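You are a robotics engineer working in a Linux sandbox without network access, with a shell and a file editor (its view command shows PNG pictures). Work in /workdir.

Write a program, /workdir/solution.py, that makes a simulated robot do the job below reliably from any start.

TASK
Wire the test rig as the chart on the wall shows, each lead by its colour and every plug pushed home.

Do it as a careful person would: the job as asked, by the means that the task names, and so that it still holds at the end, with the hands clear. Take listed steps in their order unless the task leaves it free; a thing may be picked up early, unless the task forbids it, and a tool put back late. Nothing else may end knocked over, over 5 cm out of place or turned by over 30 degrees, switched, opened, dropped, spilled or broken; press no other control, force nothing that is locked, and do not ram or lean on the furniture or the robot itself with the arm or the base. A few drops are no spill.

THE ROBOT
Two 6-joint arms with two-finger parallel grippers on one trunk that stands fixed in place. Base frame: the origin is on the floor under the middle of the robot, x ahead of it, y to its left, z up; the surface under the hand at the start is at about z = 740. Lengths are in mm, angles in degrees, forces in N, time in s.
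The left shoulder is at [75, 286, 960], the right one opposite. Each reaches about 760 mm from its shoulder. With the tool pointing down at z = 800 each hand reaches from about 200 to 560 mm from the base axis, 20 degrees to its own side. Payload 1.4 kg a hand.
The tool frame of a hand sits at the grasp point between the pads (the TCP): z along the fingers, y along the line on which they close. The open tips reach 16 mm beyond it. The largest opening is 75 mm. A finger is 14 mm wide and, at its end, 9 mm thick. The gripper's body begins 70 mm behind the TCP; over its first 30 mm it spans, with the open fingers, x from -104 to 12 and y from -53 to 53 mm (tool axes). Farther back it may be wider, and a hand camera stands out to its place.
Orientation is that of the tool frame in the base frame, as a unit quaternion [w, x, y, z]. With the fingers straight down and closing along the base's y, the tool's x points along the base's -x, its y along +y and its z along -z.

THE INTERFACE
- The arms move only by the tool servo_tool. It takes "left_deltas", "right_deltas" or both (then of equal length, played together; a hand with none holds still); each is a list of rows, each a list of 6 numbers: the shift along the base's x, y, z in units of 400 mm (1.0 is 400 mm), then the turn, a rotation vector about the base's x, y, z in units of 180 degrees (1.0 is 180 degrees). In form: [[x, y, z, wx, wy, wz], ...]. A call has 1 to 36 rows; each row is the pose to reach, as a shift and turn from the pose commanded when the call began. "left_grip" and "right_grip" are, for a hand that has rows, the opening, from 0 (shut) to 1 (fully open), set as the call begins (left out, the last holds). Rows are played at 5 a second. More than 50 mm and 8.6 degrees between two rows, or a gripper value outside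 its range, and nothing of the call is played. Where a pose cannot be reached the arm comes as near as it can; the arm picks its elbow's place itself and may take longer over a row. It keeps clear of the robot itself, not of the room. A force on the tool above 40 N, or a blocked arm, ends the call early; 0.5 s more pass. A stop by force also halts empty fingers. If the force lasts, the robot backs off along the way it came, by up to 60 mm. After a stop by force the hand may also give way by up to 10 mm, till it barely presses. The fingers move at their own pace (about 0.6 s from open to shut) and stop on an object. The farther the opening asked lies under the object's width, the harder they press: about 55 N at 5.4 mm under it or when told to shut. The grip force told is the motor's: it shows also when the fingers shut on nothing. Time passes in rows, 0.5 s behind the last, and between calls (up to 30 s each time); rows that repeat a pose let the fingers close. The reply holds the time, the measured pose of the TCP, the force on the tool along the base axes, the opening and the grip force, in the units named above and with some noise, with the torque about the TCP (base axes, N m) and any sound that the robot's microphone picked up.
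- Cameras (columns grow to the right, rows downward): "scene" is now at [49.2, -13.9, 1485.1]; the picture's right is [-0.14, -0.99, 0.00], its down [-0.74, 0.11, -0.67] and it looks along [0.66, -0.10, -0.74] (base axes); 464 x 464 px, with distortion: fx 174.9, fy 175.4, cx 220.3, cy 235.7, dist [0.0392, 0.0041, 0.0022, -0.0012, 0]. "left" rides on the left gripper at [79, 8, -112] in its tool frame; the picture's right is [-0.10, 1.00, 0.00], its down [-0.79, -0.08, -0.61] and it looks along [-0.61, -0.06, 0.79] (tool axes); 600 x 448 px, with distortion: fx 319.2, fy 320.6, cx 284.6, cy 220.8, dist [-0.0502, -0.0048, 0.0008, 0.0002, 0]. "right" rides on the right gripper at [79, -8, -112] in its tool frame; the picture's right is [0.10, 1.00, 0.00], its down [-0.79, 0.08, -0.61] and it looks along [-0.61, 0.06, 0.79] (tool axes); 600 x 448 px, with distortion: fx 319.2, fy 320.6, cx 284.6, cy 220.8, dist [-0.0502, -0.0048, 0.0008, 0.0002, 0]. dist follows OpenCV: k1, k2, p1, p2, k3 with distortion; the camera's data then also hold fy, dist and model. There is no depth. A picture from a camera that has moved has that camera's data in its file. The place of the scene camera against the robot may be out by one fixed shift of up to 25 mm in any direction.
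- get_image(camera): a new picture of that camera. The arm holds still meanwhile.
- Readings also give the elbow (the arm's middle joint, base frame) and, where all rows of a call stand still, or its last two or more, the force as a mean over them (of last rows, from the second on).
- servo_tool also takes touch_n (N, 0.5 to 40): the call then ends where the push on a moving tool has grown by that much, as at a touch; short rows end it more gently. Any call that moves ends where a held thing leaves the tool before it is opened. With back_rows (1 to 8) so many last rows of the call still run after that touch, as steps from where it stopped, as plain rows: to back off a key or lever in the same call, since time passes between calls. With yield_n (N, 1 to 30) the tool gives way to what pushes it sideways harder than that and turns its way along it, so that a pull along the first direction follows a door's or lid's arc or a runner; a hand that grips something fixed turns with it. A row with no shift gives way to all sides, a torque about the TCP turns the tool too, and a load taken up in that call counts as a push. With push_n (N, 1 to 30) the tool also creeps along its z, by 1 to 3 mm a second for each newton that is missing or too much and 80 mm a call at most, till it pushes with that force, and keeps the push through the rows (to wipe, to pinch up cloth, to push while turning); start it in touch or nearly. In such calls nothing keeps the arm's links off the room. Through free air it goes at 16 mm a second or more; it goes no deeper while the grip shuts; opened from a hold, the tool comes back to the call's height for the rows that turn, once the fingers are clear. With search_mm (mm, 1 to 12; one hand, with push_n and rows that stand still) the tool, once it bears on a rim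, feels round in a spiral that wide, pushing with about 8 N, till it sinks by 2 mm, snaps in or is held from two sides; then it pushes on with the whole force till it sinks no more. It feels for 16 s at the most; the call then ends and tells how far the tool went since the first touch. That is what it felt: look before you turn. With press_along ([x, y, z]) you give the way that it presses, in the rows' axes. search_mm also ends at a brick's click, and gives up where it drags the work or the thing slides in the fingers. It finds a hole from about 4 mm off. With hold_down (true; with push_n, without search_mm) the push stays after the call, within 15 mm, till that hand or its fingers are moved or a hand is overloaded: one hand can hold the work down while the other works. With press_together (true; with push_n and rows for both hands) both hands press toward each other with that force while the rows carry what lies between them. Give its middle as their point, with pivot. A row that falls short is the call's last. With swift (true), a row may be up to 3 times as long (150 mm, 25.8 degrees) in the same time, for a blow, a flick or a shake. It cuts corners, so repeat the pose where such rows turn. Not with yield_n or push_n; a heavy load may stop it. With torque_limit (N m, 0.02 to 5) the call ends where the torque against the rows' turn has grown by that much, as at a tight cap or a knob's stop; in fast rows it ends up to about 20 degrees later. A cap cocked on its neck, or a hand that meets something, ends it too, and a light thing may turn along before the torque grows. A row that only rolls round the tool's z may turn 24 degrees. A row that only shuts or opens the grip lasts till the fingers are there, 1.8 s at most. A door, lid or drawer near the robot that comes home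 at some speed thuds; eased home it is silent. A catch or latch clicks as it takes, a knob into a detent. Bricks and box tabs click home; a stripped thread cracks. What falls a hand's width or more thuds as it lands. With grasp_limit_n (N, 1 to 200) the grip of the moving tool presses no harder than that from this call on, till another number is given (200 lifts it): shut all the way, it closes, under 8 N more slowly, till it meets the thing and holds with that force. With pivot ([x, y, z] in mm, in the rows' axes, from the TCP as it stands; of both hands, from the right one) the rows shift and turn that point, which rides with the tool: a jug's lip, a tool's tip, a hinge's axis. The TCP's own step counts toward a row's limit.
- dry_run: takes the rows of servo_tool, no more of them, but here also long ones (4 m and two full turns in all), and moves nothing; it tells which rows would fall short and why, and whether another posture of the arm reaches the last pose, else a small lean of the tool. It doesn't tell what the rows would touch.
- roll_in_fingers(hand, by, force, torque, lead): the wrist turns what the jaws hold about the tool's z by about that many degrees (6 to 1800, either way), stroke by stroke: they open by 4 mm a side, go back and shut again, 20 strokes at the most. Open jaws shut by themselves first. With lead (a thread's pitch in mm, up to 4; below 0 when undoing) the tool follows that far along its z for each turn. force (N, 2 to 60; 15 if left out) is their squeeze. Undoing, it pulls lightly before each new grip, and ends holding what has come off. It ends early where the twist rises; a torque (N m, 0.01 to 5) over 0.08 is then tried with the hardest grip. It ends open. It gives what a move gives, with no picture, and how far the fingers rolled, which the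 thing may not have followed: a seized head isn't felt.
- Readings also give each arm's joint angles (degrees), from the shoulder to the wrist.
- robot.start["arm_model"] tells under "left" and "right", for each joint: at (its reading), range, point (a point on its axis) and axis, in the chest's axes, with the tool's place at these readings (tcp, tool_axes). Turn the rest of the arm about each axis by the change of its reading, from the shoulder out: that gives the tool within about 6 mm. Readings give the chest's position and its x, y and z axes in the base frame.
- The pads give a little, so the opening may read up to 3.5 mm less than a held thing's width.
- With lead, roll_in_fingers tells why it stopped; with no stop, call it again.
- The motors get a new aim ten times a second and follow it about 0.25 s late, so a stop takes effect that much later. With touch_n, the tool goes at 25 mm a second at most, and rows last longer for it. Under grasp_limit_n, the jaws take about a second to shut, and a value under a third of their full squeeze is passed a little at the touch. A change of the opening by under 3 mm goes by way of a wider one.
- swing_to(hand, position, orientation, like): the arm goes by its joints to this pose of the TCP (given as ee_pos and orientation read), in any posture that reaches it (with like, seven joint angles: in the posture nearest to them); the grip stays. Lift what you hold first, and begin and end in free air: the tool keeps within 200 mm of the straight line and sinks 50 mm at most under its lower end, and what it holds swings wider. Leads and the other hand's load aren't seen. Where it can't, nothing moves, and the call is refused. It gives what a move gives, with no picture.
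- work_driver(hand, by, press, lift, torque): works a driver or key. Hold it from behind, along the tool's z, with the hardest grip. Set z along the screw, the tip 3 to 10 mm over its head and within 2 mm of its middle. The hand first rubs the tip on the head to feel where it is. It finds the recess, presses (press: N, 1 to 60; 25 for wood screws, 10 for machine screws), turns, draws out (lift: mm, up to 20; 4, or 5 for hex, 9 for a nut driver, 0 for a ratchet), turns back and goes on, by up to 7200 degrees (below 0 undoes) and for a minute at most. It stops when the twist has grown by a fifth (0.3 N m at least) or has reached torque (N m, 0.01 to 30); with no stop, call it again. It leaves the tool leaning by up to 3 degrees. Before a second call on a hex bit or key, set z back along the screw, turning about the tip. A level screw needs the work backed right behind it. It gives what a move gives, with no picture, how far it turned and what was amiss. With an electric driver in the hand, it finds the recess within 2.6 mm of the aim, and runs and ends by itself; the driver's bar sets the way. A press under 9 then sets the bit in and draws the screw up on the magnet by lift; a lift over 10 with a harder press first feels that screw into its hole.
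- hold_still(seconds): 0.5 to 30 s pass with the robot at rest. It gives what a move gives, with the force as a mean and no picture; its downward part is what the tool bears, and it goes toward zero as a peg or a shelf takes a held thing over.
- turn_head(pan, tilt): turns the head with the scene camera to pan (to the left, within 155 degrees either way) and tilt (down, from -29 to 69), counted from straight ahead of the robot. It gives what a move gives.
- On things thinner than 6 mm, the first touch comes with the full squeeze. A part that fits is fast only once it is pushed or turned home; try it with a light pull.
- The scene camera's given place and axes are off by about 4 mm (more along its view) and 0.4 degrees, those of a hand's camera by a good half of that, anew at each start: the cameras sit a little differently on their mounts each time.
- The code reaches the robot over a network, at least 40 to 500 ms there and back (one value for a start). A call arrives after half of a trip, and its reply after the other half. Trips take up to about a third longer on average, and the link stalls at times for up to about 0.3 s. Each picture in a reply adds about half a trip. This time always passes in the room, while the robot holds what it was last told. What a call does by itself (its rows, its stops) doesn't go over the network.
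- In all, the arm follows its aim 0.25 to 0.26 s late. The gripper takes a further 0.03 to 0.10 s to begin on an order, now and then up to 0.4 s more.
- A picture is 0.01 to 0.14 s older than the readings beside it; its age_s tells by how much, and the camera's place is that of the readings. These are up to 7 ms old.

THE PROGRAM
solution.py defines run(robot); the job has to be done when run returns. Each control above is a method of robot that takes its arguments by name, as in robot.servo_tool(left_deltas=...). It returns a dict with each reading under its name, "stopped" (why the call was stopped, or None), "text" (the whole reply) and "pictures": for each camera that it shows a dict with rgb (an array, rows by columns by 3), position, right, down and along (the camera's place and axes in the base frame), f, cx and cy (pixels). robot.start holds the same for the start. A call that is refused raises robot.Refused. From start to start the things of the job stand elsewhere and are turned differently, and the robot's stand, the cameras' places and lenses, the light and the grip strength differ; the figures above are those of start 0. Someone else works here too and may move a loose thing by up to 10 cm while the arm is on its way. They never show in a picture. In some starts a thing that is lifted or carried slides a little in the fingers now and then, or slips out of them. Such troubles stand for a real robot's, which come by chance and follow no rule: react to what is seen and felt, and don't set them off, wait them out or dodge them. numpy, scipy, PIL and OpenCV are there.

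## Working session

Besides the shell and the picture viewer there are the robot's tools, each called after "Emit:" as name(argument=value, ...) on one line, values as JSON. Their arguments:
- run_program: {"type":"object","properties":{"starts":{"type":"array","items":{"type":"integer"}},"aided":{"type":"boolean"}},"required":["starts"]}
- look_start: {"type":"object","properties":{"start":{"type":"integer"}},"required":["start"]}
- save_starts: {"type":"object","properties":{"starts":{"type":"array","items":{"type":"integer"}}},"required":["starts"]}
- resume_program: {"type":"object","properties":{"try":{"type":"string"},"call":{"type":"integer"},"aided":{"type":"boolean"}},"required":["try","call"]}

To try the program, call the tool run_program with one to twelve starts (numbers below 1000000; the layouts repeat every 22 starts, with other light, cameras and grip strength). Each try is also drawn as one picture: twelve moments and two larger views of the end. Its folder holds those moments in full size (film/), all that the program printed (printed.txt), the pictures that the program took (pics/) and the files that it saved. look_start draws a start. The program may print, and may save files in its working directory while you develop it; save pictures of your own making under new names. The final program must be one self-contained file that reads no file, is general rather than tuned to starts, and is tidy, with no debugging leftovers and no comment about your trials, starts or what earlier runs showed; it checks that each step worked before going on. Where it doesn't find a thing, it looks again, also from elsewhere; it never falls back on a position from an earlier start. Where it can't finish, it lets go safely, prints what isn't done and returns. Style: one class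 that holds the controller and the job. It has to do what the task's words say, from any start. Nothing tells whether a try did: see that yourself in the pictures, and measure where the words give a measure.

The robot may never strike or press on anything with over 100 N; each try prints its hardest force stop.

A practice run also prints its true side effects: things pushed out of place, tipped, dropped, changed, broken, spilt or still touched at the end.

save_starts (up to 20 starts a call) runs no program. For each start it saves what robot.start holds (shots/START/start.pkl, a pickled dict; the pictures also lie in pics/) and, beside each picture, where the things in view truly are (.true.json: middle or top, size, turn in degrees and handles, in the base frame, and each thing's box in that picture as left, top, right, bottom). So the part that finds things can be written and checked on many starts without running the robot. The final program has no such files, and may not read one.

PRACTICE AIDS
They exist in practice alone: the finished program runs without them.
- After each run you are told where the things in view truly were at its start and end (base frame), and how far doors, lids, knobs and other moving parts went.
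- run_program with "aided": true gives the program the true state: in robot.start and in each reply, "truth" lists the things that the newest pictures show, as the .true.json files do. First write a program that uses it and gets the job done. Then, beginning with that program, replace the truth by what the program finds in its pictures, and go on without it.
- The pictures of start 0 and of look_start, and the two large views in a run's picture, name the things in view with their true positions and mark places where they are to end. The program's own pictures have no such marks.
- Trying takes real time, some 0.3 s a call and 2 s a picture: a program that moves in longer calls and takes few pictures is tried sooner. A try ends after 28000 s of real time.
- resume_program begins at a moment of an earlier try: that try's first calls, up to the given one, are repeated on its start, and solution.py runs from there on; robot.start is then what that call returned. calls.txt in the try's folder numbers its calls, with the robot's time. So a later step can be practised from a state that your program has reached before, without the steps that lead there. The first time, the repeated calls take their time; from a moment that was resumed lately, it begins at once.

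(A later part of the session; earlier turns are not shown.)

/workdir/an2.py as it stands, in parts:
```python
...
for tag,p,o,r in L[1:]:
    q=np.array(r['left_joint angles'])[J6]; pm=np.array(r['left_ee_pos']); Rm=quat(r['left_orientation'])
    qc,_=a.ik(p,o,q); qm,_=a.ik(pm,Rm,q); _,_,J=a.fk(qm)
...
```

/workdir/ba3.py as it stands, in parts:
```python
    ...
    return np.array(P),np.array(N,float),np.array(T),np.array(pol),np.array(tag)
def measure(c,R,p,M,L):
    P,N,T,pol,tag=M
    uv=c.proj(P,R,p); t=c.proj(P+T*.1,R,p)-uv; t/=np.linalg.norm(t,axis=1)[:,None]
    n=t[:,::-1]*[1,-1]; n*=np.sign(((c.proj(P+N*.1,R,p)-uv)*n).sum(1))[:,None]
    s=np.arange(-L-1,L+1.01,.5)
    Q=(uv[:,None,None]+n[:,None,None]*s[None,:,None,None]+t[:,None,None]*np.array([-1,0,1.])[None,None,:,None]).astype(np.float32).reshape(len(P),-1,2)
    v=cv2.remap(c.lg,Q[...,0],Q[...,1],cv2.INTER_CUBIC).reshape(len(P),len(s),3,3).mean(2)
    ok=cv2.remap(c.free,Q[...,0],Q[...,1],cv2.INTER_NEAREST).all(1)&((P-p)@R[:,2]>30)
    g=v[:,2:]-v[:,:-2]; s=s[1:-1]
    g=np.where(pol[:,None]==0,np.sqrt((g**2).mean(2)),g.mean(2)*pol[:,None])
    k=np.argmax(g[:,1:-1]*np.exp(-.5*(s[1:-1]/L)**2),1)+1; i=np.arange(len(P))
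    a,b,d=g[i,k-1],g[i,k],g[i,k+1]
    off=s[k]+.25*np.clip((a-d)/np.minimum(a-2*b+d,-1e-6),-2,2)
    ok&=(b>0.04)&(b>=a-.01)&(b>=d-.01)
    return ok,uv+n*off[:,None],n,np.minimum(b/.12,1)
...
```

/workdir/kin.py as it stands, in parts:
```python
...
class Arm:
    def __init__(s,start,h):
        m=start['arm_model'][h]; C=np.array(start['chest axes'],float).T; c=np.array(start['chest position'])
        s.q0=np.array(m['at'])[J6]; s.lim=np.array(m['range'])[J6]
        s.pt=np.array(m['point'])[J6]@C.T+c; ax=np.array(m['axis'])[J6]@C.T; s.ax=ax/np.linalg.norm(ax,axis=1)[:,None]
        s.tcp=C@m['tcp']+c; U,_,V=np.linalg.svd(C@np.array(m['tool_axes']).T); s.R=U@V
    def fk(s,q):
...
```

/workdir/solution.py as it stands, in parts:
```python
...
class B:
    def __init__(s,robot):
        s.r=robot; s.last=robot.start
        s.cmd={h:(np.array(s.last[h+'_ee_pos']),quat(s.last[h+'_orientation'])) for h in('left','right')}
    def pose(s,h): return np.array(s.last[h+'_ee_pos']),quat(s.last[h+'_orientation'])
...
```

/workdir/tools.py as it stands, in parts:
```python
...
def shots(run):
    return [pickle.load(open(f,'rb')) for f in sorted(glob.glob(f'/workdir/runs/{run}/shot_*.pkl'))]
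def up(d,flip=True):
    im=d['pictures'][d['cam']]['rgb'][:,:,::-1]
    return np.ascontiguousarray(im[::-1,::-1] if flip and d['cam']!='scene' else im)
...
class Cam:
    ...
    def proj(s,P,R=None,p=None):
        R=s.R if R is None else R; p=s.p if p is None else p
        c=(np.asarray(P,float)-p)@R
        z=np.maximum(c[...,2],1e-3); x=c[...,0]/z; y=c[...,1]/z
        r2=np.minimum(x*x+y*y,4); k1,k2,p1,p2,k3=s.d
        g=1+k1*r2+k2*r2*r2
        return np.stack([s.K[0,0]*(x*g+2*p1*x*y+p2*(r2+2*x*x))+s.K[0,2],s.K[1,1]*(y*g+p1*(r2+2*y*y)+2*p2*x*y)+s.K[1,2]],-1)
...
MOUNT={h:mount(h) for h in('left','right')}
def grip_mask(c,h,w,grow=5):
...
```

View /workdir/tmp/a.png

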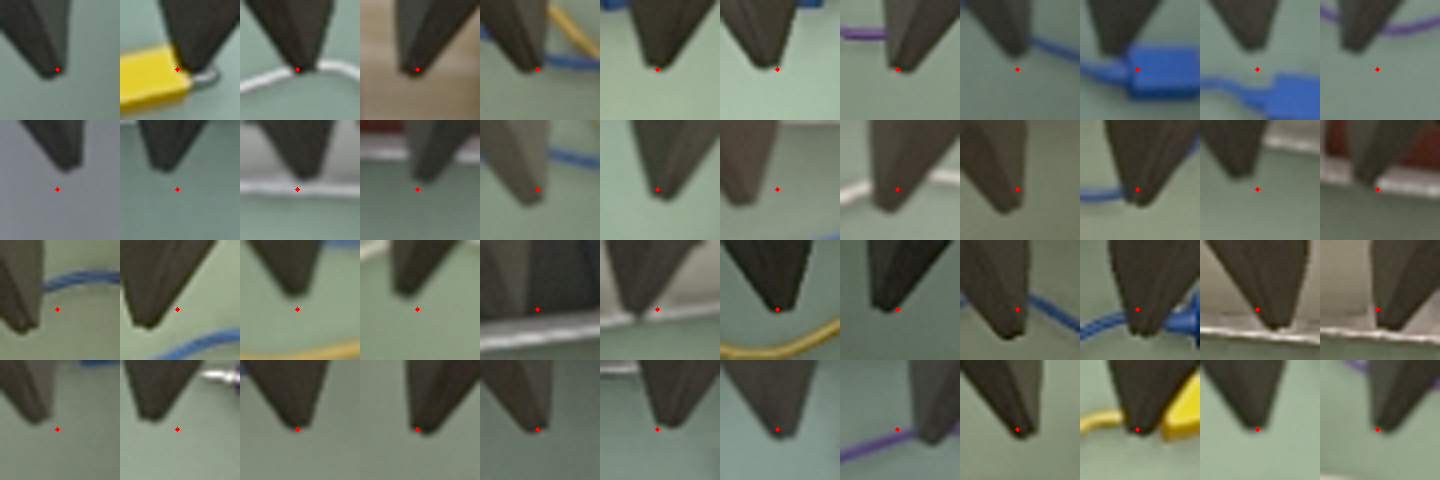

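```bash
cd /workdir; cat > col.py <<'E'
from tools import *
import collections
np.set_printoptions(suppress=True,precision=2,linewidth=170)
R=collections.defaultdict(list); mats=[]
for s in list(range(24))+[44,45]:
    d=pickle.load(open(f'shots/{s}/start.pkl','rb'))
    for h in('left','right'):
        c=Cam(d['pictures'][h]); m=grip_mask(c,h,75,8)
        X,Y=np.meshgrid(np.arange(230,450,3.),np.arange(-400,280,3.)); uv=c.proj(np.stack([X,Y,X*0+740],-1)).reshape(-1,2).astype(int)
        uv=uv[(uv>=0).all(1)&(uv[:,0]<600)&(uv[:,1]<448)]; uv=uv[~m[uv[:,1],uv[:,0]]]
        if len(uv)<800: continue
        mat=np.median(c.rgb[uv[:,1],uv[:,0]],0); mats.append(mat)
        L=np.log((cv2.blur(c.rgb,(3,3))+6.)/(mat+6)); 
        for t in json.load(open(f'shots/{s}/pics/000_{h}.true.json'))['things']:
            if 'plug' in t['name'] and 'box' in t:
                l,tp,r,b=t['box']
                if l<15 or tp<15 or r>585 or b>430 or m[tp-10:b+10,l-10:r+10].any(): continue
                sub=L[tp-10:b+10,l-10:r+10]; ch=np.dstack([sub[...,0]-sub[...,1],sub[...,2]-sub[...,1],sub.mean(2)])
                n=t['name'][:-5]
                w={'red':(1,0,0),'yellow':(.3,-1,0),'blue':(-.5,1,0),'green':(-1,-1,0),'white':(0,0,1),'purple':(1,1,0)}[n]
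                k=cv2.erode((ch@np.array(w,float)).astype(np.float32),np.ones((7,7))); y,x=np.unravel_index(k.argmax(),k.shape); R[n].append(ch[y,x])
for n,v in R.items(): v=np.array(v); print(n,len(v),*np.percentile(v,[5,50,95],axis=0).T)
m=np.array(mats); print(np.percentile(m,[0,50,100],axis=0), np.percentile(np.log(m[:,[0,2]]/m[:,1:2]),[0,50,100],axis=0))
S=shots('005_start0'); 
for i,pts in ((29,{'sonar':(100,150),'hub':(470,190),'mat':(300,330),'wall':(100,60),'rail':(100,219),'finger':(270,150)}),(15,{'servo':(580,160),'hub':(130,220),'mat':(200,380),'matshadow':(370,310),'purple':(440,250)})):
    a=up(S[i])[:,:,::-1].astype(float); mat=a[pts['mat'][1],pts['mat'][0]]
    for n,(x,y) in pts.items(): L=np.log((a[y-1:y+2,x-1:x+2].mean((0,1))+6)/(mat+6)); print(n,np.array([L[0]-L[1],L[2]-L[1],L.mean()]),end='; ')
E
python3 col.py
```

```text
red 52 [1.3  1.63 1.81] [-0.15 -0.07  0.03] [-0.73 -0.51 -0.25]
yellow 67 [0.26 0.45 0.5 ] [-2.   -1.82 -1.39] [-0.36 -0.13  0.16]
green 37 [-1.03 -0.94 -0.62] [-0.72 -0.65 -0.46] [-0.7  -0.47 -0.22]
blue 44 [-0.6  -0.54 -0.44] [0.98 1.04 1.07] [-0.65 -0.44 -0.19]
white 58 [0.15 0.18 0.21] [0.11 0.15 0.23] [0.42 0.68 0.92]
purple 6 [0.58 0.69 0.81] [0.99 1.11 1.31] [-0.48 -0.19  0.08]
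[[ 52.   65.   51. ]
 [ 86.5 105.5  83. ]
 [117.  142.  113. ]] [[-0.27 -0.33]
 [-0.18 -0.23]
 [-0.07 -0.09]]
sonar [-0.32  0.83  0.16]; hub [0.17 0.22 1.33]; mat [ 0.02  0.01 -0.01]; wall [0.21 0.3  1.28]; rail [0.14 0.26 1.22]; finger [ 0.17  0.05 -0.54]; servo [ 1.09 -0.04 -0.72]; hub [0.18 0.14 0.74]; mat [ 0.    0.   -0.01]; matshadow [ 0.05 -0.04 -0.43]; purple [ 0.84  1.35 -0.09]; 
```

```bash
cd /workdir; cat > fcal.py <<'E'
from tools import *
from scipy.optimize import least_squares
np.set_printoptions(suppress=True,precision=2,linewidth=170)
src=open('ba3.py').read(); exec(src[src.index('def measure'):src.index('cs={}')])
ZO=np.array([13,5,-5,-15,-25,-35,-45.]); FI=np.array([(-6,13),(-14,6),(-24,-4),(-34,-14),(-46,-24.)])
m0=np.r_[np.interp(-ZO,[-14,10,52],[2.5,7,21]),[0,.3,.6,1,1.3],14]
def model(m,w=75):
    P=[];T=[];N=[];tag=[]
    for s in(1,-1):
        for tg,pts,nr in(('o',np.c_[ZO*0+6,s*(w/2+m[:7]),ZO],[0,s,0]),('i',np.c_[FI[:,0],s*(w/2+m[7:12]),FI[:,1]],[0,-s,0]),('t',np.array([[6,s*(w/2+.7),m[12]],[6,s*(w/2+1.8),m[12]]]),[0,0,1])):
            for a,b in zip(pts,pts[1:]):
                for t in(.125,.375,.625,.875): P.append(a+(b-a)*t);T.append((b-a)/np.linalg.norm(b-a));N.append(nr);tag.append(tg)
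    return np.array(P),np.array(N,float),np.array(T),np.ones(len(P)),np.array(tag)
cs=[]
for s in list(range(24))+[44,45]:
    d=pickle.load(open(f'shots/{s}/start.pkl','rb'))
    for h in('left','right'):
        c=Cam(d['pictures'][h]); c.free=np.ones(c.rgb.shape[:2],np.uint8); c.lg=np.log(c.rgb.astype(np.float32)+20); c.d=c.d; c.d6=np.zeros(6); c.h=h; cs.append(c)
def pose(c,d): return Rot.from_rotvec(d[:3],degrees=True).as_matrix()@MOUNT[c.h][0],np.array([79.5,8 if c.h=='left' else -8,-112.2])+d[3:]
m=m0.copy()
for it,L in enumerate((12,8,4,3,2,2)):
    M=model(m)
    for c in cs:
        ok,uv,n,w=c.E=measure(c,*pose(c,c.d6),M,L)
        c.d6=least_squares(lambda d:np.r_[((c.proj(M[0][ok],*pose(c,d))-uv[ok])*n[ok]).sum(1)*w[ok]/(L/5),d[:3]/.3,d[3:]/3],c.d6,loss='cauchy').x
    if it<2: continue
    dM=np.array([(model(m+np.eye(len(m))[k]*.01)[0]-M[0])/.01 for k in range(len(m))])
    def res(x):
        Pm=M[0]+np.tensordot(x,dM,1)
        return np.concatenate([((c.proj(Pm[c.E[0]],*pose(c,c.d6))-c.E[1][c.E[0]])*c.E[2][c.E[0]]).sum(1)*c.E[3][c.E[0]]/.4 for c in cs]+[x])
    s=least_squares(res,m*0,loss='cauchy'); m=m+s.x; print(m,np.median(abs(s.fun))*.4)
D=np.array([c.d6 for c in cs]); print(D[::2].mean(0),D[1::2].mean(0),D.std(0),abs(D).max(0))
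E
python3 fcal.py
```

```text
[ 2.92  4.21  5.62  7.63 11.69 15.47 19.33 -0.01  0.21  0.68  1.45  2.54 14.51] 0.18690715878425557
[ 2.93  4.2   5.66  7.57 11.64 15.49 19.38 -0.01  0.19  0.67  1.48  2.58 14.55] 0.1397955652984154
[ 2.93  4.19  5.66  7.57 11.64 15.49 19.38 -0.02  0.19  0.67  1.47  2.6  14.55] 0.12105172417479833
[ 2.93  4.2   5.67  7.57 11.64 15.49 19.38 -0.02  0.19  0.67  1.48  2.6  14.55] 0.11868648233851012
[-0.32  1.46 -0.23 -3.2  -1.21 -1.78] [ 0.24  1.47  0.12 -3.32  0.94 -2.21] [0.33 0.18 0.28 2.13 1.68 2.47] [0.8  1.82 1.09 7.44 4.36 6.11]
```

```bash
cd /workdir; cat >> fcal.py <<'E'
mu=D.mean(0); Rr=Rot.from_rotvec([0,mu[1],0],degrees=True).as_matrix(); pn=np.array([79.5,0,-112.2])
tr=lambda P:(np.array(P)-pn-mu[3:]*[1,0,1])@Rr+pn
print(tr(np.c_[ZO*0+6,m[:7],ZO]).round(1).tolist()); print(tr(np.c_[FI[:,0],m[7:12],FI[:,1]]).round(1).tolist()); print(tr([[6,0,m[12]]]))
E
python3 fcal.py | tail -3
```

```text
[[6.0, 2.9, 13.2], [6.2, 4.2, 5.2], [6.5, 5.7, -4.8], [6.7, 7.6, -14.8], [7.0, 11.6, -24.8], [7.2, 15.5, -34.8], [7.5, 19.4, -44.8]]
[[-6.0, -0.0, 12.8], [-13.8, 0.2, 5.6], [-23.5, 0.7, -4.6], [-33.3, 1.5, -14.9], [-45.0, 2.6, -25.2]]
[[ 5.98  0.   14.7 ]]
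```

```bash
cd /workdir; cat > part1.py <<'E'
"""Wire the test rig as its wall chart shows.

All planning is done in the rig's frame: the origin is the middle socket of
the hub, x points into the rig, y to the left and z up (mm and degrees).
The hand cameras measure the rig, the plugs and the fingers by fitting edge
models, and these fits keep a model of the arms' reading errors up to date.
"""
import itertools
from types import SimpleNamespace

import cv2
import numpy as np
from scipy.spatial.transform import Rotation

SIDE = {"left": 1, "right": -1}

# The rig, from left to right as on the chart: name, y and kind of each socket.
PORTS = [("POWER", 120.0, "barrel"), ("A", 80.0, "square"), ("B", 40.0, "square"),
         ("C", 0.0, "square"), ("D", -40.0, "square"), ("USB", -80.0, "usb"),
         ("SOUND", -120.0, "jack")]
DEVICES = [("BATTERY", 372.0, "barrel"), ("JOYSTICK", 290.3, "square"),
           ("SONAR", 208.5, "square"), ("SERVO", -208.5, "square"),
           ("CAMERA", -290.3, "usb"), ("SPEAKER", -372.0, "jack")]
HUB_FACE = (147.4, -33.4, 31.7)       # half width, lower edge, upper edge
DEVICE_FACE = (34.4, -34.7, 32.1)
RIG_DEPTH = 69.8
MAT_Z = -38.0

# Plugs. A plug's frame sits in the middle of its body, with x toward the tip.
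KINDS = {"square": SimpleNamespace(hole=(12.4, 8.9), tip=13.0, width=17.0, round=False),
         "usb": SimpleNamespace(hole=(12.8, 5.3), tip=9.0, width=17.0, round=False),
         "barrel": SimpleNamespace(hole=(6.1, 6.1), tip=10.0, width=13.0, round=True),
         "jack": SimpleNamespace(hole=(4.1, 4.1), tip=14.0, width=13.0, round=True)}
HALF_LENGTH = 13.0
HALF_HEIGHT = 6.5
SLEEVE = 10.0

# Colours as log(red / green) and log(blue / green), counted from the mat's.
TINTS = {"red": (1.6, -0.07), "yellow": (0.45, -1.8), "green": (-0.92, -0.65),
         "blue": (-0.54, 1.04), "purple": (0.72, 1.15), "white": (0.18, 0.17)}

# The outline of a finger in the tool frame, y counted from its inner face.
FINGER_BACK = [(6.0, 2.9, 13.2), (6.7, 7.6, -14.8), (7.5, 19.4, -44.8)]
FINGER_FRONT = [(-6.0, 0.0, 12.8), (-23.5, 0.7, -4.6), (-45.0, 2.6, -25.2)]
FINGER_END = [(6.0, 0.7, 14.7), (6.0, 1.8, 14.7)]
HEEL = np.array([6.0, 0.0, 14.7])     # the lowest point of a leaning hand
LEAN = 35.0                           # keeps the flared fingers off the rig
FULL_OPENING = 75.0

# The arms: joints that move, their stiffness (N m / rad), and how far (degrees)
# a command has to lead each of them to overcome its friction.
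JOINTS = [0, 1, 3, 4, 5, 6]
STIFFNESS = np.array([80.0, 80.0, 80.0, 10.0, 10.0, 10.0])
FRICTION = np.array([0.28, 0.8, 0.62, 0.35, 0.3, 0.4])


class Trouble(Exception):
    """A step did not work out."""


def pose(shift=(0, 0, 0), turn=(0, 0, 0)):
    """The 4x4 pose with this position and rotation vector."""
    result = np.eye(4)
    result[:3, :3] = Rotation.from_rotvec(np.asarray(turn, float), degrees=True).as_matrix()
    result[:3, 3] = shift
    return result


def tool_pose(position, yaw=0.0, lean=0.0):
    """A hand that points down, leans its fingers ahead and is turned by yaw."""
    return pose(position, (0, 0, yaw)) @ pose(turn=(0, 180 - lean, 0))


def difference(to, start):
    """The shift and rotation vector that lead from one pose to another."""
    turn = Rotation.from_matrix(to[:3, :3] @ start[:3, :3].T).as_rotvec(degrees=True)
    return np.r_[to[:3, 3] - start[:3, 3], turn]


def carry(frame, points):
    """Points given in a frame, expressed in that frame's parent."""
    return np.asarray(points, float) @ frame[:3, :3].T + frame[:3, 3]


def rigid(axes, position):
    """The pose nearest to these slightly noisy axes (columns)."""
    left, _, right = np.linalg.svd(axes)
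    result = pose(position)
    result[:3, :3] = left @ right
    return result


def edge(start, end, count, bright=(0, 0, 0)):
    """Samples of a straight edge: point, direction, and its brighter side if known."""
    start, end = np.asarray(start, float), np.asarray(end, float)
    points = start + np.outer((np.arange(count) + 0.5) / count, end - start)
    along = (end - start) / np.linalg.norm(end - start)
    return np.hstack([points, np.tile(np.r_[along, bright], (count, 1))])


def ramp(value, low, high):
    """0 at low and beyond, 1 at high and beyond."""
    return np.clip((value - low) / (high - low), 0.0, 1.0)


inverse = np.linalg.inv


class RigWiring:
    """The controller and the job."""

    def __init__(self, robot):
        self.robot = robot
        self.reply = robot.start
        # The robot's base in the rig's frame (x, y, z, yaw), then for each arm the
        # lasting and the passing part of its joints' reading errors.
        self.state = np.zeros(28)
        self.doubt = np.diag(np.r_[[25.0, 25.0, 6.0, 3.0],
                                   np.tile([1.5, 1.5, 1.5, 2.0, 2.0, 2.5] + [0.25] * 6, 2)] ** 2)
        self.arms = {hand: self.make_arm(hand, 4 + 12 * i) for i, hand in enumerate(SIDE)}
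        self.rig_edges = self.make_rig_edges()
        self.plugged = {}
        self.loose = {}

    # ------------------------------------------------------------ kinematics

    def make_arm(self, hand, first):
        start = self.robot.start
        model = start["arm_model"][hand]
        chest = rigid(np.array(start["chest axes"], float).T, start["chest position"])
        axes = np.array(model["axis"], float)[JOINTS] @ chest[:3, :3].T
        at = np.array(model["at"], float)[JOINTS]
        arm = SimpleNamespace(
            hand=hand, at=at, q=at, aim=at, seen_at=at,
            limits=np.array(model["range"], float)[JOINTS].T,
            points=carry(chest, np.array(model["point"])[JOINTS]),
            axes=axes / np.linalg.norm(axes, axis=1, keepdims=True),
            tool=chest @ rigid(np.array(model["tool_axes"], float).T, model["tcp"]),
            lasting=slice(first, first + 6), passing=slice(first + 6, first + 12),
            lead={1: FRICTION.copy(), -1: -FRICTION},
            opening=start[hand + "_grip_width"], held=None)
        arm.command = arm.tool
        arm.told_mount = inverse(self.read_tool(hand)) @ self.read_camera(start["pictures"][hand])
        arm.mount = arm.told_mount
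        return arm

    def read_tool(self, hand):
        w, x, y, z = self.reply[hand + "_orientation"]
        return rigid(Rotation.from_quat([x, y, z, w]).as_matrix(), self.reply[hand + "_ee_pos"])

    @staticmethod
    def read_camera(picture):
        axes = np.array([picture["right"], picture["down"], picture["along"]], float).T
        return rigid(axes, picture["position"])

    @staticmethod
    def forward(arm, q):
        """The tool's pose in the base frame, and its change per degree of each joint."""
        turns = Rotation.from_rotvec(arm.axes * (q - arm.at)[:, None], degrees=True).as_matrix()
        turn, shift, axes, points = np.eye(3), np.zeros(3), [], []
        for step, axis, point in zip(turns, arm.axes, arm.points):
            axes.append(turn @ axis)
            points.append(turn @ point + shift)
            shift = shift + turn @ (point - step @ point)
            turn = turn @ step
        tool = np.eye(4)
        tool[:3, :3], tool[:3, 3] = turn, shift
        tool = tool @ arm.tool
        sweep = np.radians(np.cross(axes, tool[:3, 3] - np.array(points)))
        return tool, np.vstack([sweep.T, np.transpose(axes)])

    def solve(self, arm, goal, q, margin=0.0):
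        """Joint angles near q for a pose in the base frame, and by how much they miss it."""
        weight = np.array([1, 1, 1, 3, 3, 3.0])
        low, high = arm.limits[0] + margin, arm.limits[1] - margin
        for _ in range(30):
            tool, jacobian = self.forward(arm, q)
            miss = difference(goal, tool) * weight
            if np.linalg.norm(miss) < 0.02:
                break
            jacobian = jacobian * weight[:, None]
            step = np.linalg.solve(jacobian.T @ jacobian + 0.02 * np.eye(6), jacobian.T @ miss)
            q = np.clip(q + step * min(1.0, 20.0 / np.abs(step).max()), low, high)
        return q, np.linalg.norm(miss)

    def base(self):
        return pose(self.state[:3], (0, 0, self.state[3]))

    def offset(self, arm):
        return self.state[arm.lasting] + self.state[arm.passing]

    def tool(self, arm):
        """Where the tool truly is, in the rig's frame."""
        return self.base() @ self.forward(arm, arm.q + self.offset(arm))[0]

    def posture(self, arm, goal, margin=4.0):
        """The joint readings at which the tool is truly at the goal; None if out of reach."""
        goal = inverse(self.base()) @ goal
        dx, dy = goal[:2, 3] - arm.points[0, :2]
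        bearing = np.degrees(np.arctan2(dy, dx))
        yaw = np.degrees(np.arctan2(-goal[0, 1], goal[1, 1]))
        twist = (yaw - bearing + 180) % 360 - 180
        guess = np.array([bearing * arm.axes[0, 2], 30, 100, 30, 90,
                          np.clip(twist, -110, 110) * SIDE[arm.hand]])
        q, miss = self.solve(arm, goal, guess, margin)
        return q - self.offset(arm) if miss < 0.5 else None

    def sensitivity(self, arm):
        """How the tool's true pose depends on the state."""
        base = self.base()
        tool, jacobian = self.forward(arm, arm.q + self.offset(arm))
        result = np.zeros((6, len(self.state)))
        result[:3, :3] = np.eye(3)
        result[:3, 3] = np.radians(np.cross([0, 0, 1], base[:3, :3] @ tool[:3, 3]))
        result[5, 3] = 1.0
        jacobian = np.kron(np.eye(2), base[:3, :3]) @ jacobian
        result[:, arm.lasting] = result[:, arm.passing] = jacobian
        return result

    def age_errors(self, arm):
        """The passing errors fade as the arm moves on from where they were measured."""
        keep = np.ones(len(self.state))
        keep[arm.passing] = 0.9 * np.exp(-np.linalg.norm(arm.q - arm.seen_at) / 60.0)
        self.state *= keep
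        self.doubt = self.doubt * np.outer(keep, keep) + np.diag(0.25 ** 2 * (1 - keep ** 2))
        arm.seen_at = arm.q

    def learn(self, sensitivity, change, doubt_after):
        """Take a measured correction of some function of the state into the state."""
        before = sensitivity @ self.doubt @ sensitivity.T
        gain = self.doubt @ sensitivity.T @ inverse(before)
        self.state += gain @ change
        self.doubt -= gain @ (before - doubt_after) @ gain.T
        self.doubt = (self.doubt + self.doubt.T) / 2

    # ---------------------------------------------------------------- motion

    def play(self, arm, aims, opening=None):
        """Command a series of joint angles, one row each."""
        poses, last = [], arm.aim
        for aim in aims:
            span = difference(self.forward(arm, aim)[0], self.forward(arm, last)[0])
            count = int(max(np.linalg.norm(span[:3]) / 44, np.linalg.norm(span[3:]) / 7.5)) + 1
            poses += [self.forward(arm, last + (aim - last) * (i + 1) / count)[0]
                      for i in range(count)]
            last = aim
        for first in range(0, len(poses), 36):
            part = poses[first:first + 36]
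            rows = [(difference(p, arm.command) / np.repeat([400.0, 180.0], 3)).tolist()
                    for p in part]
            call = {arm.hand + "_deltas": rows}
            if opening is not None and first == 0:
                call[arm.hand + "_grip"] = opening / FULL_OPENING
            self.reply = self.robot.servo_tool(**call)
            arm.command, arm.aim = part[-1], last
            self.take_readings(arm)
            if self.reply["stopped"]:
                self.regain(arm)
                raise Trouble("the arm was stopped: %s" % self.reply["stopped"])

    def take_readings(self, arm):
        angles = np.array(self.reply[arm.hand + "_joint angles"], float)[JOINTS]
        arm.q = self.solve(arm, self.read_tool(arm.hand), angles)[0]
        arm.opening = self.reply[arm.hand + "_grip_width"]

    def regain(self, arm):
        """After a stop the robot is commanded to where it stands."""
        arm.command, arm.aim = self.read_tool(arm.hand), arm.q

    def path(self, arm, start, end, speed):
        """Joint angles that ease the tool along a straight line between two postures."""
        first, last = self.forward(arm, start)[0], self.forward(arm, end)[0]
        span = difference(last, first)
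        seconds = max(np.linalg.norm(span[:3]) / speed, np.abs(end - start).max() / (speed / 5))
        count = int(5 * seconds) + 2
        result = []
        for t in np.arange(1, count + 1) / count:
            share = t * t * (3 - 2 * t)
            q = start + (end - start) * share
            goal = self.forward(arm, q)[0]
            goal[:3, 3] = first[:3, 3] + span[:3] * share
            straight, miss = self.solve(arm, goal, q, 2.0)
            result.append(straight if miss < 1 and np.abs(straight - q).max() < 30 else q)
        return result

    def drive(self, arm, postures, speed=150.0, opening=None, rest=2):
        """Go through these postures, leading each joint by just its friction."""
        aims, start, lead = [], arm.q, arm.aim - arm.q
        for end in postures:
            before, way = start, np.sign(end - start) * (np.abs(end - start) > 0.04)
            lead = np.where(way > 0, arm.lead[1], np.where(
                way < 0, arm.lead[-1], np.clip(lead, arm.lead[-1], arm.lead[1])))
            aims += [q + lead for q in self.path(arm, start, end, speed)]
            start = end
        self.play(arm, aims + aims[-1:] * rest, opening)
        return before, way

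    def go(self, arm, *goals, speed=150.0, opening=None):
        """Move the tool through free air along these poses."""
        postures = [self.posture(arm, goal) for goal in goals]
        if any(q is None for q in postures):
            raise Trouble("a pose is out of reach")
        before, way = self.drive(arm, postures, speed, opening)
        slid = (arm.q - before) * way > 0.1
        for sign in (1, -1):
            error = np.clip(arm.aim - arm.q - arm.lead[sign], -FRICTION, FRICTION)
            stuck = (way == sign) & ~slid & (error * sign >= -0.02)
            change = np.where((way == sign) & slid, error, 0.0)
            change += np.where(stuck, 0.5 * (postures[-1] - arm.q).clip(-0.5, 0.5), 0.0)
            arm.lead[sign] += change
            arm.lead[-sign] += 0.5 * change

    def settle(self, arm, goal, tolerance, speed=60.0):
        """Go to a pose and correct until the readings agree with it."""
        for _ in range(4):
            self.go(arm, goal, speed=speed)
            miss = difference(goal, self.tool(arm))
            if np.linalg.norm(miss[:3]) < tolerance and np.linalg.norm(miss[3:]) < 1.0:
                break

    def press(self, arm, goal, force, rows=4):
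        """Stay at a pose and exert a force (N, rig's axes) by straining the soft joints."""
        q = self.solve(arm, inverse(self.base()) @ goal, arm.q + self.offset(arm))[0]
        jacobian = self.forward(arm, q)[1]
        torque = np.degrees(jacobian[:3]).T @ (self.base()[:3, :3].T @ force) / 1000
        aim = q - self.offset(arm) + np.degrees(torque / STIFFNESS) + (arm.lead[1] + arm.lead[-1]) / 2
        steps = np.r_[np.arange(1, rows + 1) / rows, 1.0]
        self.play(arm, [arm.aim + (aim - arm.aim) * share for share in steps])

    def grip(self, arm, opening, rows=5):
        self.play(arm, [arm.aim] * rows, opening)

    def park(self, arm):
        """Put an arm aside, high and clear of the mat."""
        here = self.tool(arm)
        above = here.copy()
        above[2, 3] = max(here[2, 3], MAT_Z + 160)
        aside = self.base() @ tool_pose((250, 480 * SIDE[arm.hand], 1000))
        if np.linalg.norm(aside[:3, 3] - here[:3, 3]) > 30:
            lift = [above] if self.posture(arm, above) is not None else []
            self.go(arm, *lift, aside, speed=200.0)

    # -------------------------------------------------------------- pictures

    def look(self, arm):
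        """A new picture from a hand, with all that is needed to measure in it."""
        picture = self.robot.get_image(camera=arm.hand)["pictures"][arm.hand]
        arm.q = self.solve(arm, self.read_camera(picture) @ inverse(arm.told_mount), arm.q)[0]
        self.age_errors(arm)
        view = self.make_view(picture, self.tool(arm) @ arm.mount)
        view.free = self.clear_of_gripper(view, arm)
        return view

    @staticmethod
    def make_view(picture, camera):
        rgb = picture["rgb"].astype(np.float32)
        lens = np.array([[picture["f"], 0, picture["cx"]],
                         [0, picture.get("fy", picture["f"]), picture["cy"]], [0, 0, 1.0]])
        return SimpleNamespace(
            rgb=rgb, soft=np.sqrt(rgb + 4) / 4, camera=camera, lens=lens, tint=None,
            dist=np.array(picture.get("dist", np.zeros(5)), float),
            free=np.ones(rgb.shape[:2], np.uint8))

    @staticmethod
    def project(view, points):
        """Pixels of points given in the camera's frame."""
        depth = np.maximum(points[..., 2], 1e-3)
        x, y = (np.clip(points[..., i] / depth, -3, 3) for i in (0, 1))
        k1, k2, p1, p2 = view.dist[:4]
        r2 = np.minimum(x * x + y * y, 3.0)
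        scale = 1 + k1 * r2 + k2 * r2 * r2
        bent = np.stack([x * scale + 2 * p1 * x * y + p2 * (r2 + 2 * x * x),
                         y * scale + 2 * p2 * x * y + p1 * (r2 + 2 * y * y)], -1)
        return bent * np.diag(view.lens)[:2] + view.lens[:2, 2]

    def pixels(self, view, points):
        """Pixels of points given in the rig's frame."""
        return self.project(view, carry(inverse(view.camera), points))

    @staticmethod
    def on_plane(view, pixels, axis, level):
        """Where the rays of these pixels meet a plane across one of the rig's axes."""
        flat = cv2.undistortPoints(np.asarray(pixels, float).reshape(-1, 1, 2), view.lens, view.dist)
        rays = np.c_[flat[:, 0], np.ones(len(flat))] @ view.camera[:3, :3].T
        reach = (level - view.camera[axis, 3]) / rays[:, axis]
        return view.camera[:3, 3] + rays * np.where(reach > 0, reach, 1e5)[:, None]

    @staticmethod
    def sample(image, pixels, how=cv2.INTER_LINEAR):
        return cv2.remap(image, pixels.astype(np.float32), None, how)

    @staticmethod
    def fill(mask, pixels, value=1):
        hull = cv2.convexHull(np.round(pixels * 8).astype(np.int32))
        cv2.fillConvexPoly(mask, hull, value, shift=3)

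    def clear_of_gripper(self, view, arm):
        parts = [list(itertools.product((-100, 12), (-41, 41), (-100, -70)))]
        end = [(6, 0, 14.7), (6, 2.7, 14.7), (-6, 0, 14), (-6, 2.7, 14)]
        middle = [(6.7, 1.2, -14.8), (6.7, 7.6, -14.8), (-33, 1.4, -14.8), (-33, 7.6, -14.8)]
        root = [(8, 3, -70), (8, 23, -70), (8, 22, -51), (-90, 5, -50), (-90, 22, -50), (-90, 22, -70)]
        for sign in (1, -1):
            parts += [(np.array(part) + (0, arm.opening / 2, 0)) * (1, sign, 1)
                      for part in (end + middle, middle + root)]
        free = np.ones_like(view.free)
        for part in parts:
            self.fill(free, self.project(view, carry(inverse(arm.mount), part)), 0)
        return cv2.erode(free, np.ones((3, 3), np.uint8))

    def find_edges(self, view, place, edges, reach):
        """Search the picture across each model edge. Gives hit, pixel, normal and strength."""
        at = self.project(view, carry(place, edges[:, :3]))
        along = self.project(view, carry(place, edges[:, :3] + 0.1 * edges[:, 3:6])) - at
        along /= np.linalg.norm(along, axis=1, keepdims=True) + 1e-9
        normal = along[:, ::-1] * (1, -1)
        bright = self.project(view, carry(place, edges[:, :3] + 0.1 * edges[:, 6:9])) - at
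        sign = np.sign((bright * normal).sum(1))[:, None]
        steps = np.arange(-reach - 1.0, reach + 1.01, 0.5)
        grid = (at[:, None, None] + normal[:, None, None] * steps[:, None, None]
                + along[:, None, None] * np.array([-1.0, 0.0, 1.0])[:, None]).reshape(len(at), -1, 2)
        profile = self.sample(view.soft, grid, cv2.INTER_CUBIC).reshape(len(at), -1, 3, 3).mean(2)
        slope = profile[:, 2:] - profile[:, :-2]
        slope = np.where(sign == 0, np.sqrt((slope ** 2).mean(2)), slope.mean(2) * sign)
        free = self.sample(view.free, grid, cv2.INTER_NEAREST).reshape(len(at), -1, 3).all(2)
        slope *= free[:, 2:] & free[:, :-2]
        steps = steps[1:-1]
        best = 1 + np.argmax((slope * np.exp(-0.5 * (steps / reach) ** 2))[:, 1:-1], 1)
        before, peak, after = (slope[np.arange(len(at)), best + i] for i in (-1, 0, 1))
        shift = steps[best] + 0.25 * np.clip(
            (before - after) / np.minimum(before - 2 * peak + after, -1e-6), -2, 2)
        middle = free.shape[1] // 2
        visible = free[:, middle - 3:middle + 4].all(1)
        strength = np.minimum(peak / 0.12, 1.0) * (peak > 0.035) * (peak > np.maximum(before, after) - 0.01)
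        return visible, at + normal * shift[:, None], normal, strength

    def fit(self, view, place, outline, pivot, doubt, reaches, noise=1.0):
        """Fit a model's pose in the camera's frame to the edges in the picture.

        outline(pose) gives the model's edges. The pose may shift and turn about
        the frame pivot, as far as the covariance doubt allows.
        """
        prior, inner = inverse(doubt), inverse(pivot) @ place
        change, known, share, count = np.zeros(6), prior, 0.0, 0
        for reach in reaches:
            edges = outline(place)
            if len(edges) == 0:
                break
            visible, pixels, normal, strength = self.find_edges(view, place, edges, reach)
            points, pixels, normal, strength = (
                part[visible] for part in (edges[:, :3], pixels, normal, strength))
            for _ in range(4):
                seen = carry(place, points)
                miss = ((pixels - self.project(view, seen)) * normal).sum(1)
                pull = np.c_[normal, -(normal * seen[:, :2]).sum(1) / seen[:, 2]]
                pull = pull * view.lens[0, 0] / seen[:, 2:] @ pivot[:3, :3]
                lever = carry(inverse(pivot), seen) - change[:3]
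                jacobian = np.c_[pull, np.radians(np.cross(lever, pull))]
                weight = strength / (1 + (miss / (reach / 4)) ** 2) / noise ** 2
                known = prior + jacobian.T @ (jacobian * weight[:, None])
                change = change + np.linalg.solve(known, jacobian.T @ (weight * miss) - prior @ change)
                place = pivot @ pose(change[:3], change[3:]) @ inner
            count = int(np.sum((np.abs(miss) < 0.9) & (strength > 0)))
            share = count / max(len(points), 1)
        return SimpleNamespace(place=place, change=change, doubt=inverse(known), share=share, count=count)

    def tints(self, view):
        """Each pixel's two colour ratios and its brightness, counted from the mat's."""
        if view.tint is None:
            logs = np.log(view.rgb + 6)
            tint = np.dstack([logs[..., 0] - logs[..., 1], logs[..., 2] - logs[..., 1], logs.mean(2)])
            grid = np.stack(np.meshgrid(np.arange(-330, -20, 4.0), np.arange(-400, 400, 4.0), MAT_Z), -1)
            pixels = self.pixels(view, grid[:, :, 0])
            mat = self.sample(tint, pixels)[self.sample(view.free, pixels, cv2.INTER_NEAREST) > 0]
            if len(mat) < 50:
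                raise Trouble("the mat is not in view")
            view.tint = tint - np.median(mat, 0)
        return view.tint

    def likeness(self, view, colour):
        """How much each pixel looks like this colour, from 0 to 1."""
        tint, wanted = self.tints(view), np.array(TINTS[colour], np.float32)
        if colour == "white":
            tint = cv2.GaussianBlur(tint, (0, 0), 0.8)
            mat = ((np.linalg.norm(tint[..., :2], axis=2) < 0.15) & (tint[..., :2].sum(2) < 0.14)) * view.free
            mat = mat.astype(np.float32)
            near = cv2.GaussianBlur(tint * mat[..., None], (0, 0), 14)
            tint = tint - near / (cv2.GaussianBlur(mat, (0, 0), 14)[..., None] + 1e-3)
            grey = ramp(np.linalg.norm(tint[..., :2] - wanted, axis=2), 0.3, 0.18)
            return grey * ramp(tint[..., :2].sum(2) + 0.3 * tint[..., 2], 0.12, 0.26) \
                * ramp(tint[..., 2], -0.45, -0.15) * view.free
        part = tint[..., :2] @ wanted / (wanted @ wanted)
        stray = np.linalg.norm(tint[..., :2] - part[..., None] * wanted, axis=2) / np.linalg.norm(wanted)
        return ramp(part, 0.25, 0.5) * ramp(stray / np.maximum(part, 0.2), 0.5, 0.3) * view.free

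    # ------------------------------------------------------- finding the rig

    @staticmethod
    def make_rig_edges():
        edges = []
        for _, y, kind in PORTS + DEVICES:
            w, h = np.array(KINDS[kind].hole) / 2
            if KINDS[kind].round:
                for angle in np.radians(np.arange(0, 360, 30)):
                    c, s = np.cos(angle), np.sin(angle)
                    edges.append([[0, y + w * c, w * s, 0, -s, c, 0, c, s]])
                continue
            for sign in (1, -1):
                edges.append(edge((0, y - w + 1, sign * h), (0, y + w - 1, sign * h), 5, (0, 0, sign)))
                edges.append(edge((0, y + sign * w, 1 - h), (0, y + sign * w, h - 1), 4, (0, sign, 0)))
        for y, (w, low, high) in [(0.0, HUB_FACE)] + [(y, DEVICE_FACE) for _, y, _ in DEVICES]:
            count = int(w / 4)
            edges.append(edge((0, y - w + 4, high), (0, y + w - 4, high), count, (0, 0, 1)))
            edges.append(edge((0, y - w + 4, low), (0, y + w - 4, low), count, (0, 0, -1 if y else 1)))
            for sign in (1, -1):
                edges.append(edge((1, y + sign * w, low + 4), (1, y + sign * w, high - 4), 6))
        w, _, high = HUB_FACE
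        edges.append(edge((RIG_DEPTH, 5 - w, high + 1), (RIG_DEPTH, w - 5, high + 1), 30, (-1, 0, 0)))
        return np.vstack(edges)

    def match_rig(self, view, grid, face, motions):
        """Match the rig's colours on a plane through it, for each of some motions of the rig.

        grid holds points on that plane, 3 mm apart, and face tells which of them
        lie in the row of boxes. Gives the score and the best motion, shift included.
        """
        tint = self.tints(view)
        white = ramp(tint[..., 2], 0.1, 0.5) * ramp(np.linalg.norm(tint[..., :2] - 0.18, axis=2), 0.3, 0.15)
        dark = ramp(tint[..., 2], -0.15, -0.5)
        layers = np.dstack([white, self.likeness(view, "blue"), self.likeness(view, "red"), dark])
        layers = (layers * view.free[..., None]).astype(np.float32)
        y = grid[..., 1]
        boxes = {name: face & (np.abs(y - at) < DEVICE_FACE[0]) for name, at, _ in DEVICES}
        rest = boxes["BATTERY"] | boxes["JOYSTICK"] | boxes["CAMERA"] | boxes["SPEAKER"]
        parts = (face & (np.abs(y) < HUB_FACE[0]), boxes["SONAR"], boxes["SERVO"], rest)
        near = [cv2.dilate(part.astype(np.uint8), np.ones((11, 11), np.uint8)) for part in parts]
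        template = np.dstack([2.0 * part - around for part, around in zip(parts, near)]) * (1, 2, 2, 0.4)
        rows, columns = np.nonzero(np.any(template, axis=2))
        corner = rows.min(), columns.min()
        template = template[corner[0]:rows.max() + 1, corner[1]:columns.max() + 1].astype(np.float32)
        best = (-np.inf, None)
        for motion in motions:
            flat = self.sample(layers, self.pixels(view, carry(motion, grid)))
            _, score, _, (column, row) = cv2.minMaxLoc(cv2.matchTemplate(flat, template, cv2.TM_CCORR))
            if score > best[0]:
                best = (score, motion @ pose(grid[row, column] - grid[corner]))
        return best[0] / template[template > 0].sum(), best[1]

    def find_rig_from_head(self):
        """Place the robot roughly in the rig's frame, from the tops of the rig's boxes."""
        x, y = np.meshgrid(np.arange(-240, 320, 3.0), np.arange(-750, 750, 3.0))
        grid = np.dstack([x, y, np.full_like(x, HUB_FACE[2])])
        turns = [pose(turn=(0, 0, yaw)) for yaw in np.arange(-15, 15.1, 1.5)]
        for pan, tilt in ((0, 55), (-10, 45), (12, 50)):
            self.robot.turn_head(pan=pan, tilt=tilt)
            picture = self.robot.get_image(camera="scene")["pictures"]["scene"]
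            view = self.make_view(picture, self.base() @ self.read_camera(picture))
            score, motion = self.match_rig(view, grid, (x > -12) & (x < RIG_DEPTH), turns)
            if score > 0.3:
                base = inverse(motion) @ self.base()
                self.state[:4] = difference(base, np.eye(4))[[0, 1, 2, 5]]
                return
        raise Trouble("the rig was not found")

    def find_rig_from_hand(self, arm, view):
        """A wide search for the rig in a hand's picture, for an arm whose errors are unknown."""
        z, y = np.meshgrid(np.arange(-130, 130, 3.0), np.arange(-520, 520, 3.0))
        grid = np.dstack([np.zeros_like(y), y, z])
        motions = [pose((x, 0, 0), (roll, 0, yaw)) for x in (-30, -15, 0, 15, 30)
                   for roll in np.arange(-7.5, 8, 2.5) for yaw in np.arange(-8, 9, 4)]
        score, motion = self.match_rig(view, grid, np.abs(z) < 33, motions)
        if score < 0.3:
            return False
        marks = np.array([(0, y, z) for y in (-200, -70, 70, 200) for z in (-30, 30)], float)
        wanted = self.pixels(view, carry(motion, marks)).ravel()
        for _ in range(3):
            tool, sensitivity = self.tool(arm), self.sensitivity(arm)

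            def marks_at(change):
                moved = pose(tool[:3, 3] + change[:3], change[3:]) @ pose(-tool[:3, 3]) @ tool
                return self.project(view, carry(inverse(moved @ arm.mount), marks)).ravel()

            now = marks_at(np.zeros(6))
            jacobian = np.transpose([marks_at(0.1 * step) - now for step in np.eye(6)]) * 10 @ sensitivity
            spread = jacobian @ self.doubt @ jacobian.T + 9 * np.eye(len(now))
            self.state += self.doubt @ jacobian.T @ np.linalg.solve(spread, wanted - now)
        view.camera = self.tool(arm) @ arm.mount
        return self.track_rig(arm, view, (8, 6, 4, 3, 2, 2))

    def track_rig(self, arm, view, reaches=(6, 4, 2, 2)):
        """Measure the rig in a hand's picture and correct the model of the arm by it."""
        clear = SimpleNamespace(**vars(view))
        clear.free = view.free.copy()
        plugs = [(self.home(socket), socket[2]) for socket in self.plugged]
        if arm.held:
            plugs.append((self.tool(arm) @ arm.held.place, arm.held.kind))
        for place, kind in plugs:
            self.fill(clear.free, self.pixels(view, carry(place, self.plug_bounds(kind))), 0)
        place = inverse(view.camera)
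        sensitivity = self.sensitivity(arm)
        fit = self.fit(clear, place, lambda _: self.rig_edges, place @ pose(self.tool(arm)[:3, 3]),
                       sensitivity @ self.doubt @ sensitivity.T, reaches)
        view.rig = fit
        if fit.count < 30 or fit.share < 0.5:
            return False
        self.learn(sensitivity, -fit.change, fit.doubt)
        view.camera = self.tool(arm) @ arm.mount
        return True

    def calibrate_mount(self, arm, view):
        """Find how the camera sits on its hand, from the outline of the open fingers."""
        edges = []
        for sign in (1, -1):
            for line, outward, count in ((FINGER_BACK, (0, sign, 0), 12), (FINGER_END, (0, 0, 1), 4),
                                         (FINGER_FRONT, (0, -sign, 0), 8)):
                line = (np.array(line) + (0, arm.opening / 2, 0)) * (1, sign, 1)
                edges += [edge(a, b, count, outward) for a, b in zip(line, line[1:])]
        view.free[:] = 1
        fit = self.fit(view, inverse(arm.told_mount), lambda _: np.vstack(edges), np.eye(4),
                       np.diag(np.repeat([3.0, 0.25], 3) ** 2), (14, 10, 6, 3, 2), 0.5)
        if fit.share > 0.7:
            arm.mount = inverse(fit.place)
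        return fit.share > 0.7

    # ----------------------------------------------------- finding the plugs

    @staticmethod
    def home(socket, gap=0.0):
        """The pose of a plug in this socket, or drawn out of it by gap."""
        return pose((-HALF_LENGTH - gap, socket[1], 0))

    @staticmethod
    def section(kind, grow=0.0):
        """The corners (y, z) of the cross-section of a plug's body."""
        if KINDS[kind].round:
            angles = np.radians(np.arange(0, 360, 15))
            return (HALF_HEIGHT + grow) * np.c_[np.cos(angles), np.sin(angles)]
        half = np.array([KINDS[kind].width / 2, HALF_HEIGHT]) + grow - 0.25
        return half * [(1, -1), (1, 1), (-1, 1), (-1, -1)]

    def plug_body(self, kind, grow=0.0):
        return np.array([(sign * (HALF_LENGTH + grow), y, z)
                         for sign in (1, -1) for y, z in self.section(kind, grow)])

    @staticmethod
    def plug_sleeve(grow=0.0):
        angles = np.radians(np.arange(0, 360, 30))
        return np.array([(x, (r + grow) * np.cos(a), (r + grow) * np.sin(a)) for a in angles
                         for x, r in ((-HALF_LENGTH, 4.0), (-HALF_LENGTH - SLEEVE - grow, 2.6))])

    def plug_bounds(self, kind):
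        return np.vstack([self.plug_body(kind, 1.5), self.plug_sleeve(1.5)])

    def plug_edges(self, view, kind, place):
        """The edges of a plug's body that a camera sees when the plug has this pose."""
        eye, corners, length = inverse(place)[:3, 3], self.section(kind), HALF_LENGTH - 0.25
        following = np.roll(corners, -1, 0)
        facing = ((eye[1:] - corners) * (following - corners)[:, ::-1] * (1, -1)).sum(1) > 0
        smooth, edges = KINDS[kind].round, []
        for i, (a, b) in enumerate(zip(corners, following)):
            if (facing[i] != facing[i - 1]) or (facing[i] and not smooth):
                edges.append(edge((1 - length, *a), (length - 1, *a), 8))
            inset = 0.0 if smooth else 0.08 * (b - a)
            for x in (length, -length):
                if facing[i] or eye[0] / x > 1:
                    edges.append(edge((x, *(a + inset)), (x, *(b - inset)), 1 if smooth else 8))
        edges = np.vstack(edges)
        if eye[0] > 0:
            return edges
        sleeve = cv2.convexHull(self.project(view, carry(place, self.plug_sleeve(0.7))).astype(np.float32))
        pixels = self.project(view, carry(place, edges[:, :3])).tolist()
        return edges[[cv2.pointPolygonTest(sleeve, pixel, False) < 0 for pixel in pixels]]

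    def match_plug(self, view, likeness, kind, places, slack):
        """Which of these poses (camera's frame), shifted across the view, fits a colour's patch."""
        best = (-1.0, None)
        padded = cv2.copyMakeBorder(likeness.astype(np.float32), *[300] * 4, cv2.BORDER_CONSTANT)
        for place in places:
            scale = view.lens[0, 0] / place[2, 3]
            tail = [(x - HALF_LENGTH - SLEEVE, y, z) for x, y, z in itertools.product((0, -5), (-2, 2), (-2, 2))]
            tip = list(itertools.product((HALF_LENGTH, HALF_LENGTH + 9), (-6, 6), (-3, 3)))
            shapes = [self.project(view, carry(place, points)) + 300 for points in (
                self.plug_body(kind), self.plug_sleeve(), tail, self.plug_body(kind, 4.0),
                self.plug_sleeve(4.0), tip)]
            low = np.vstack(shapes).min(0).astype(int)
            size = np.vstack(shapes).max(0).astype(int) - low + 2
            masks = [np.zeros(size[::-1], np.float32) for _ in shapes]
            for mask, shape in zip(masks, shapes):
                self.fill(mask, shape - low)
            body, sleeve, tail, around, around_sleeve, tip = masks
            inside = np.maximum.reduce([body, sleeve, tail])
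            outside = np.maximum(around, around_sleeve) * (1 - inside) * (1 - tip)
            stem = inside - body
            template = (body / body.sum() * 0.8 + stem / max(stem.sum(), 1) * 0.2 - outside / outside.sum())
            room = int(slack * scale) + 1
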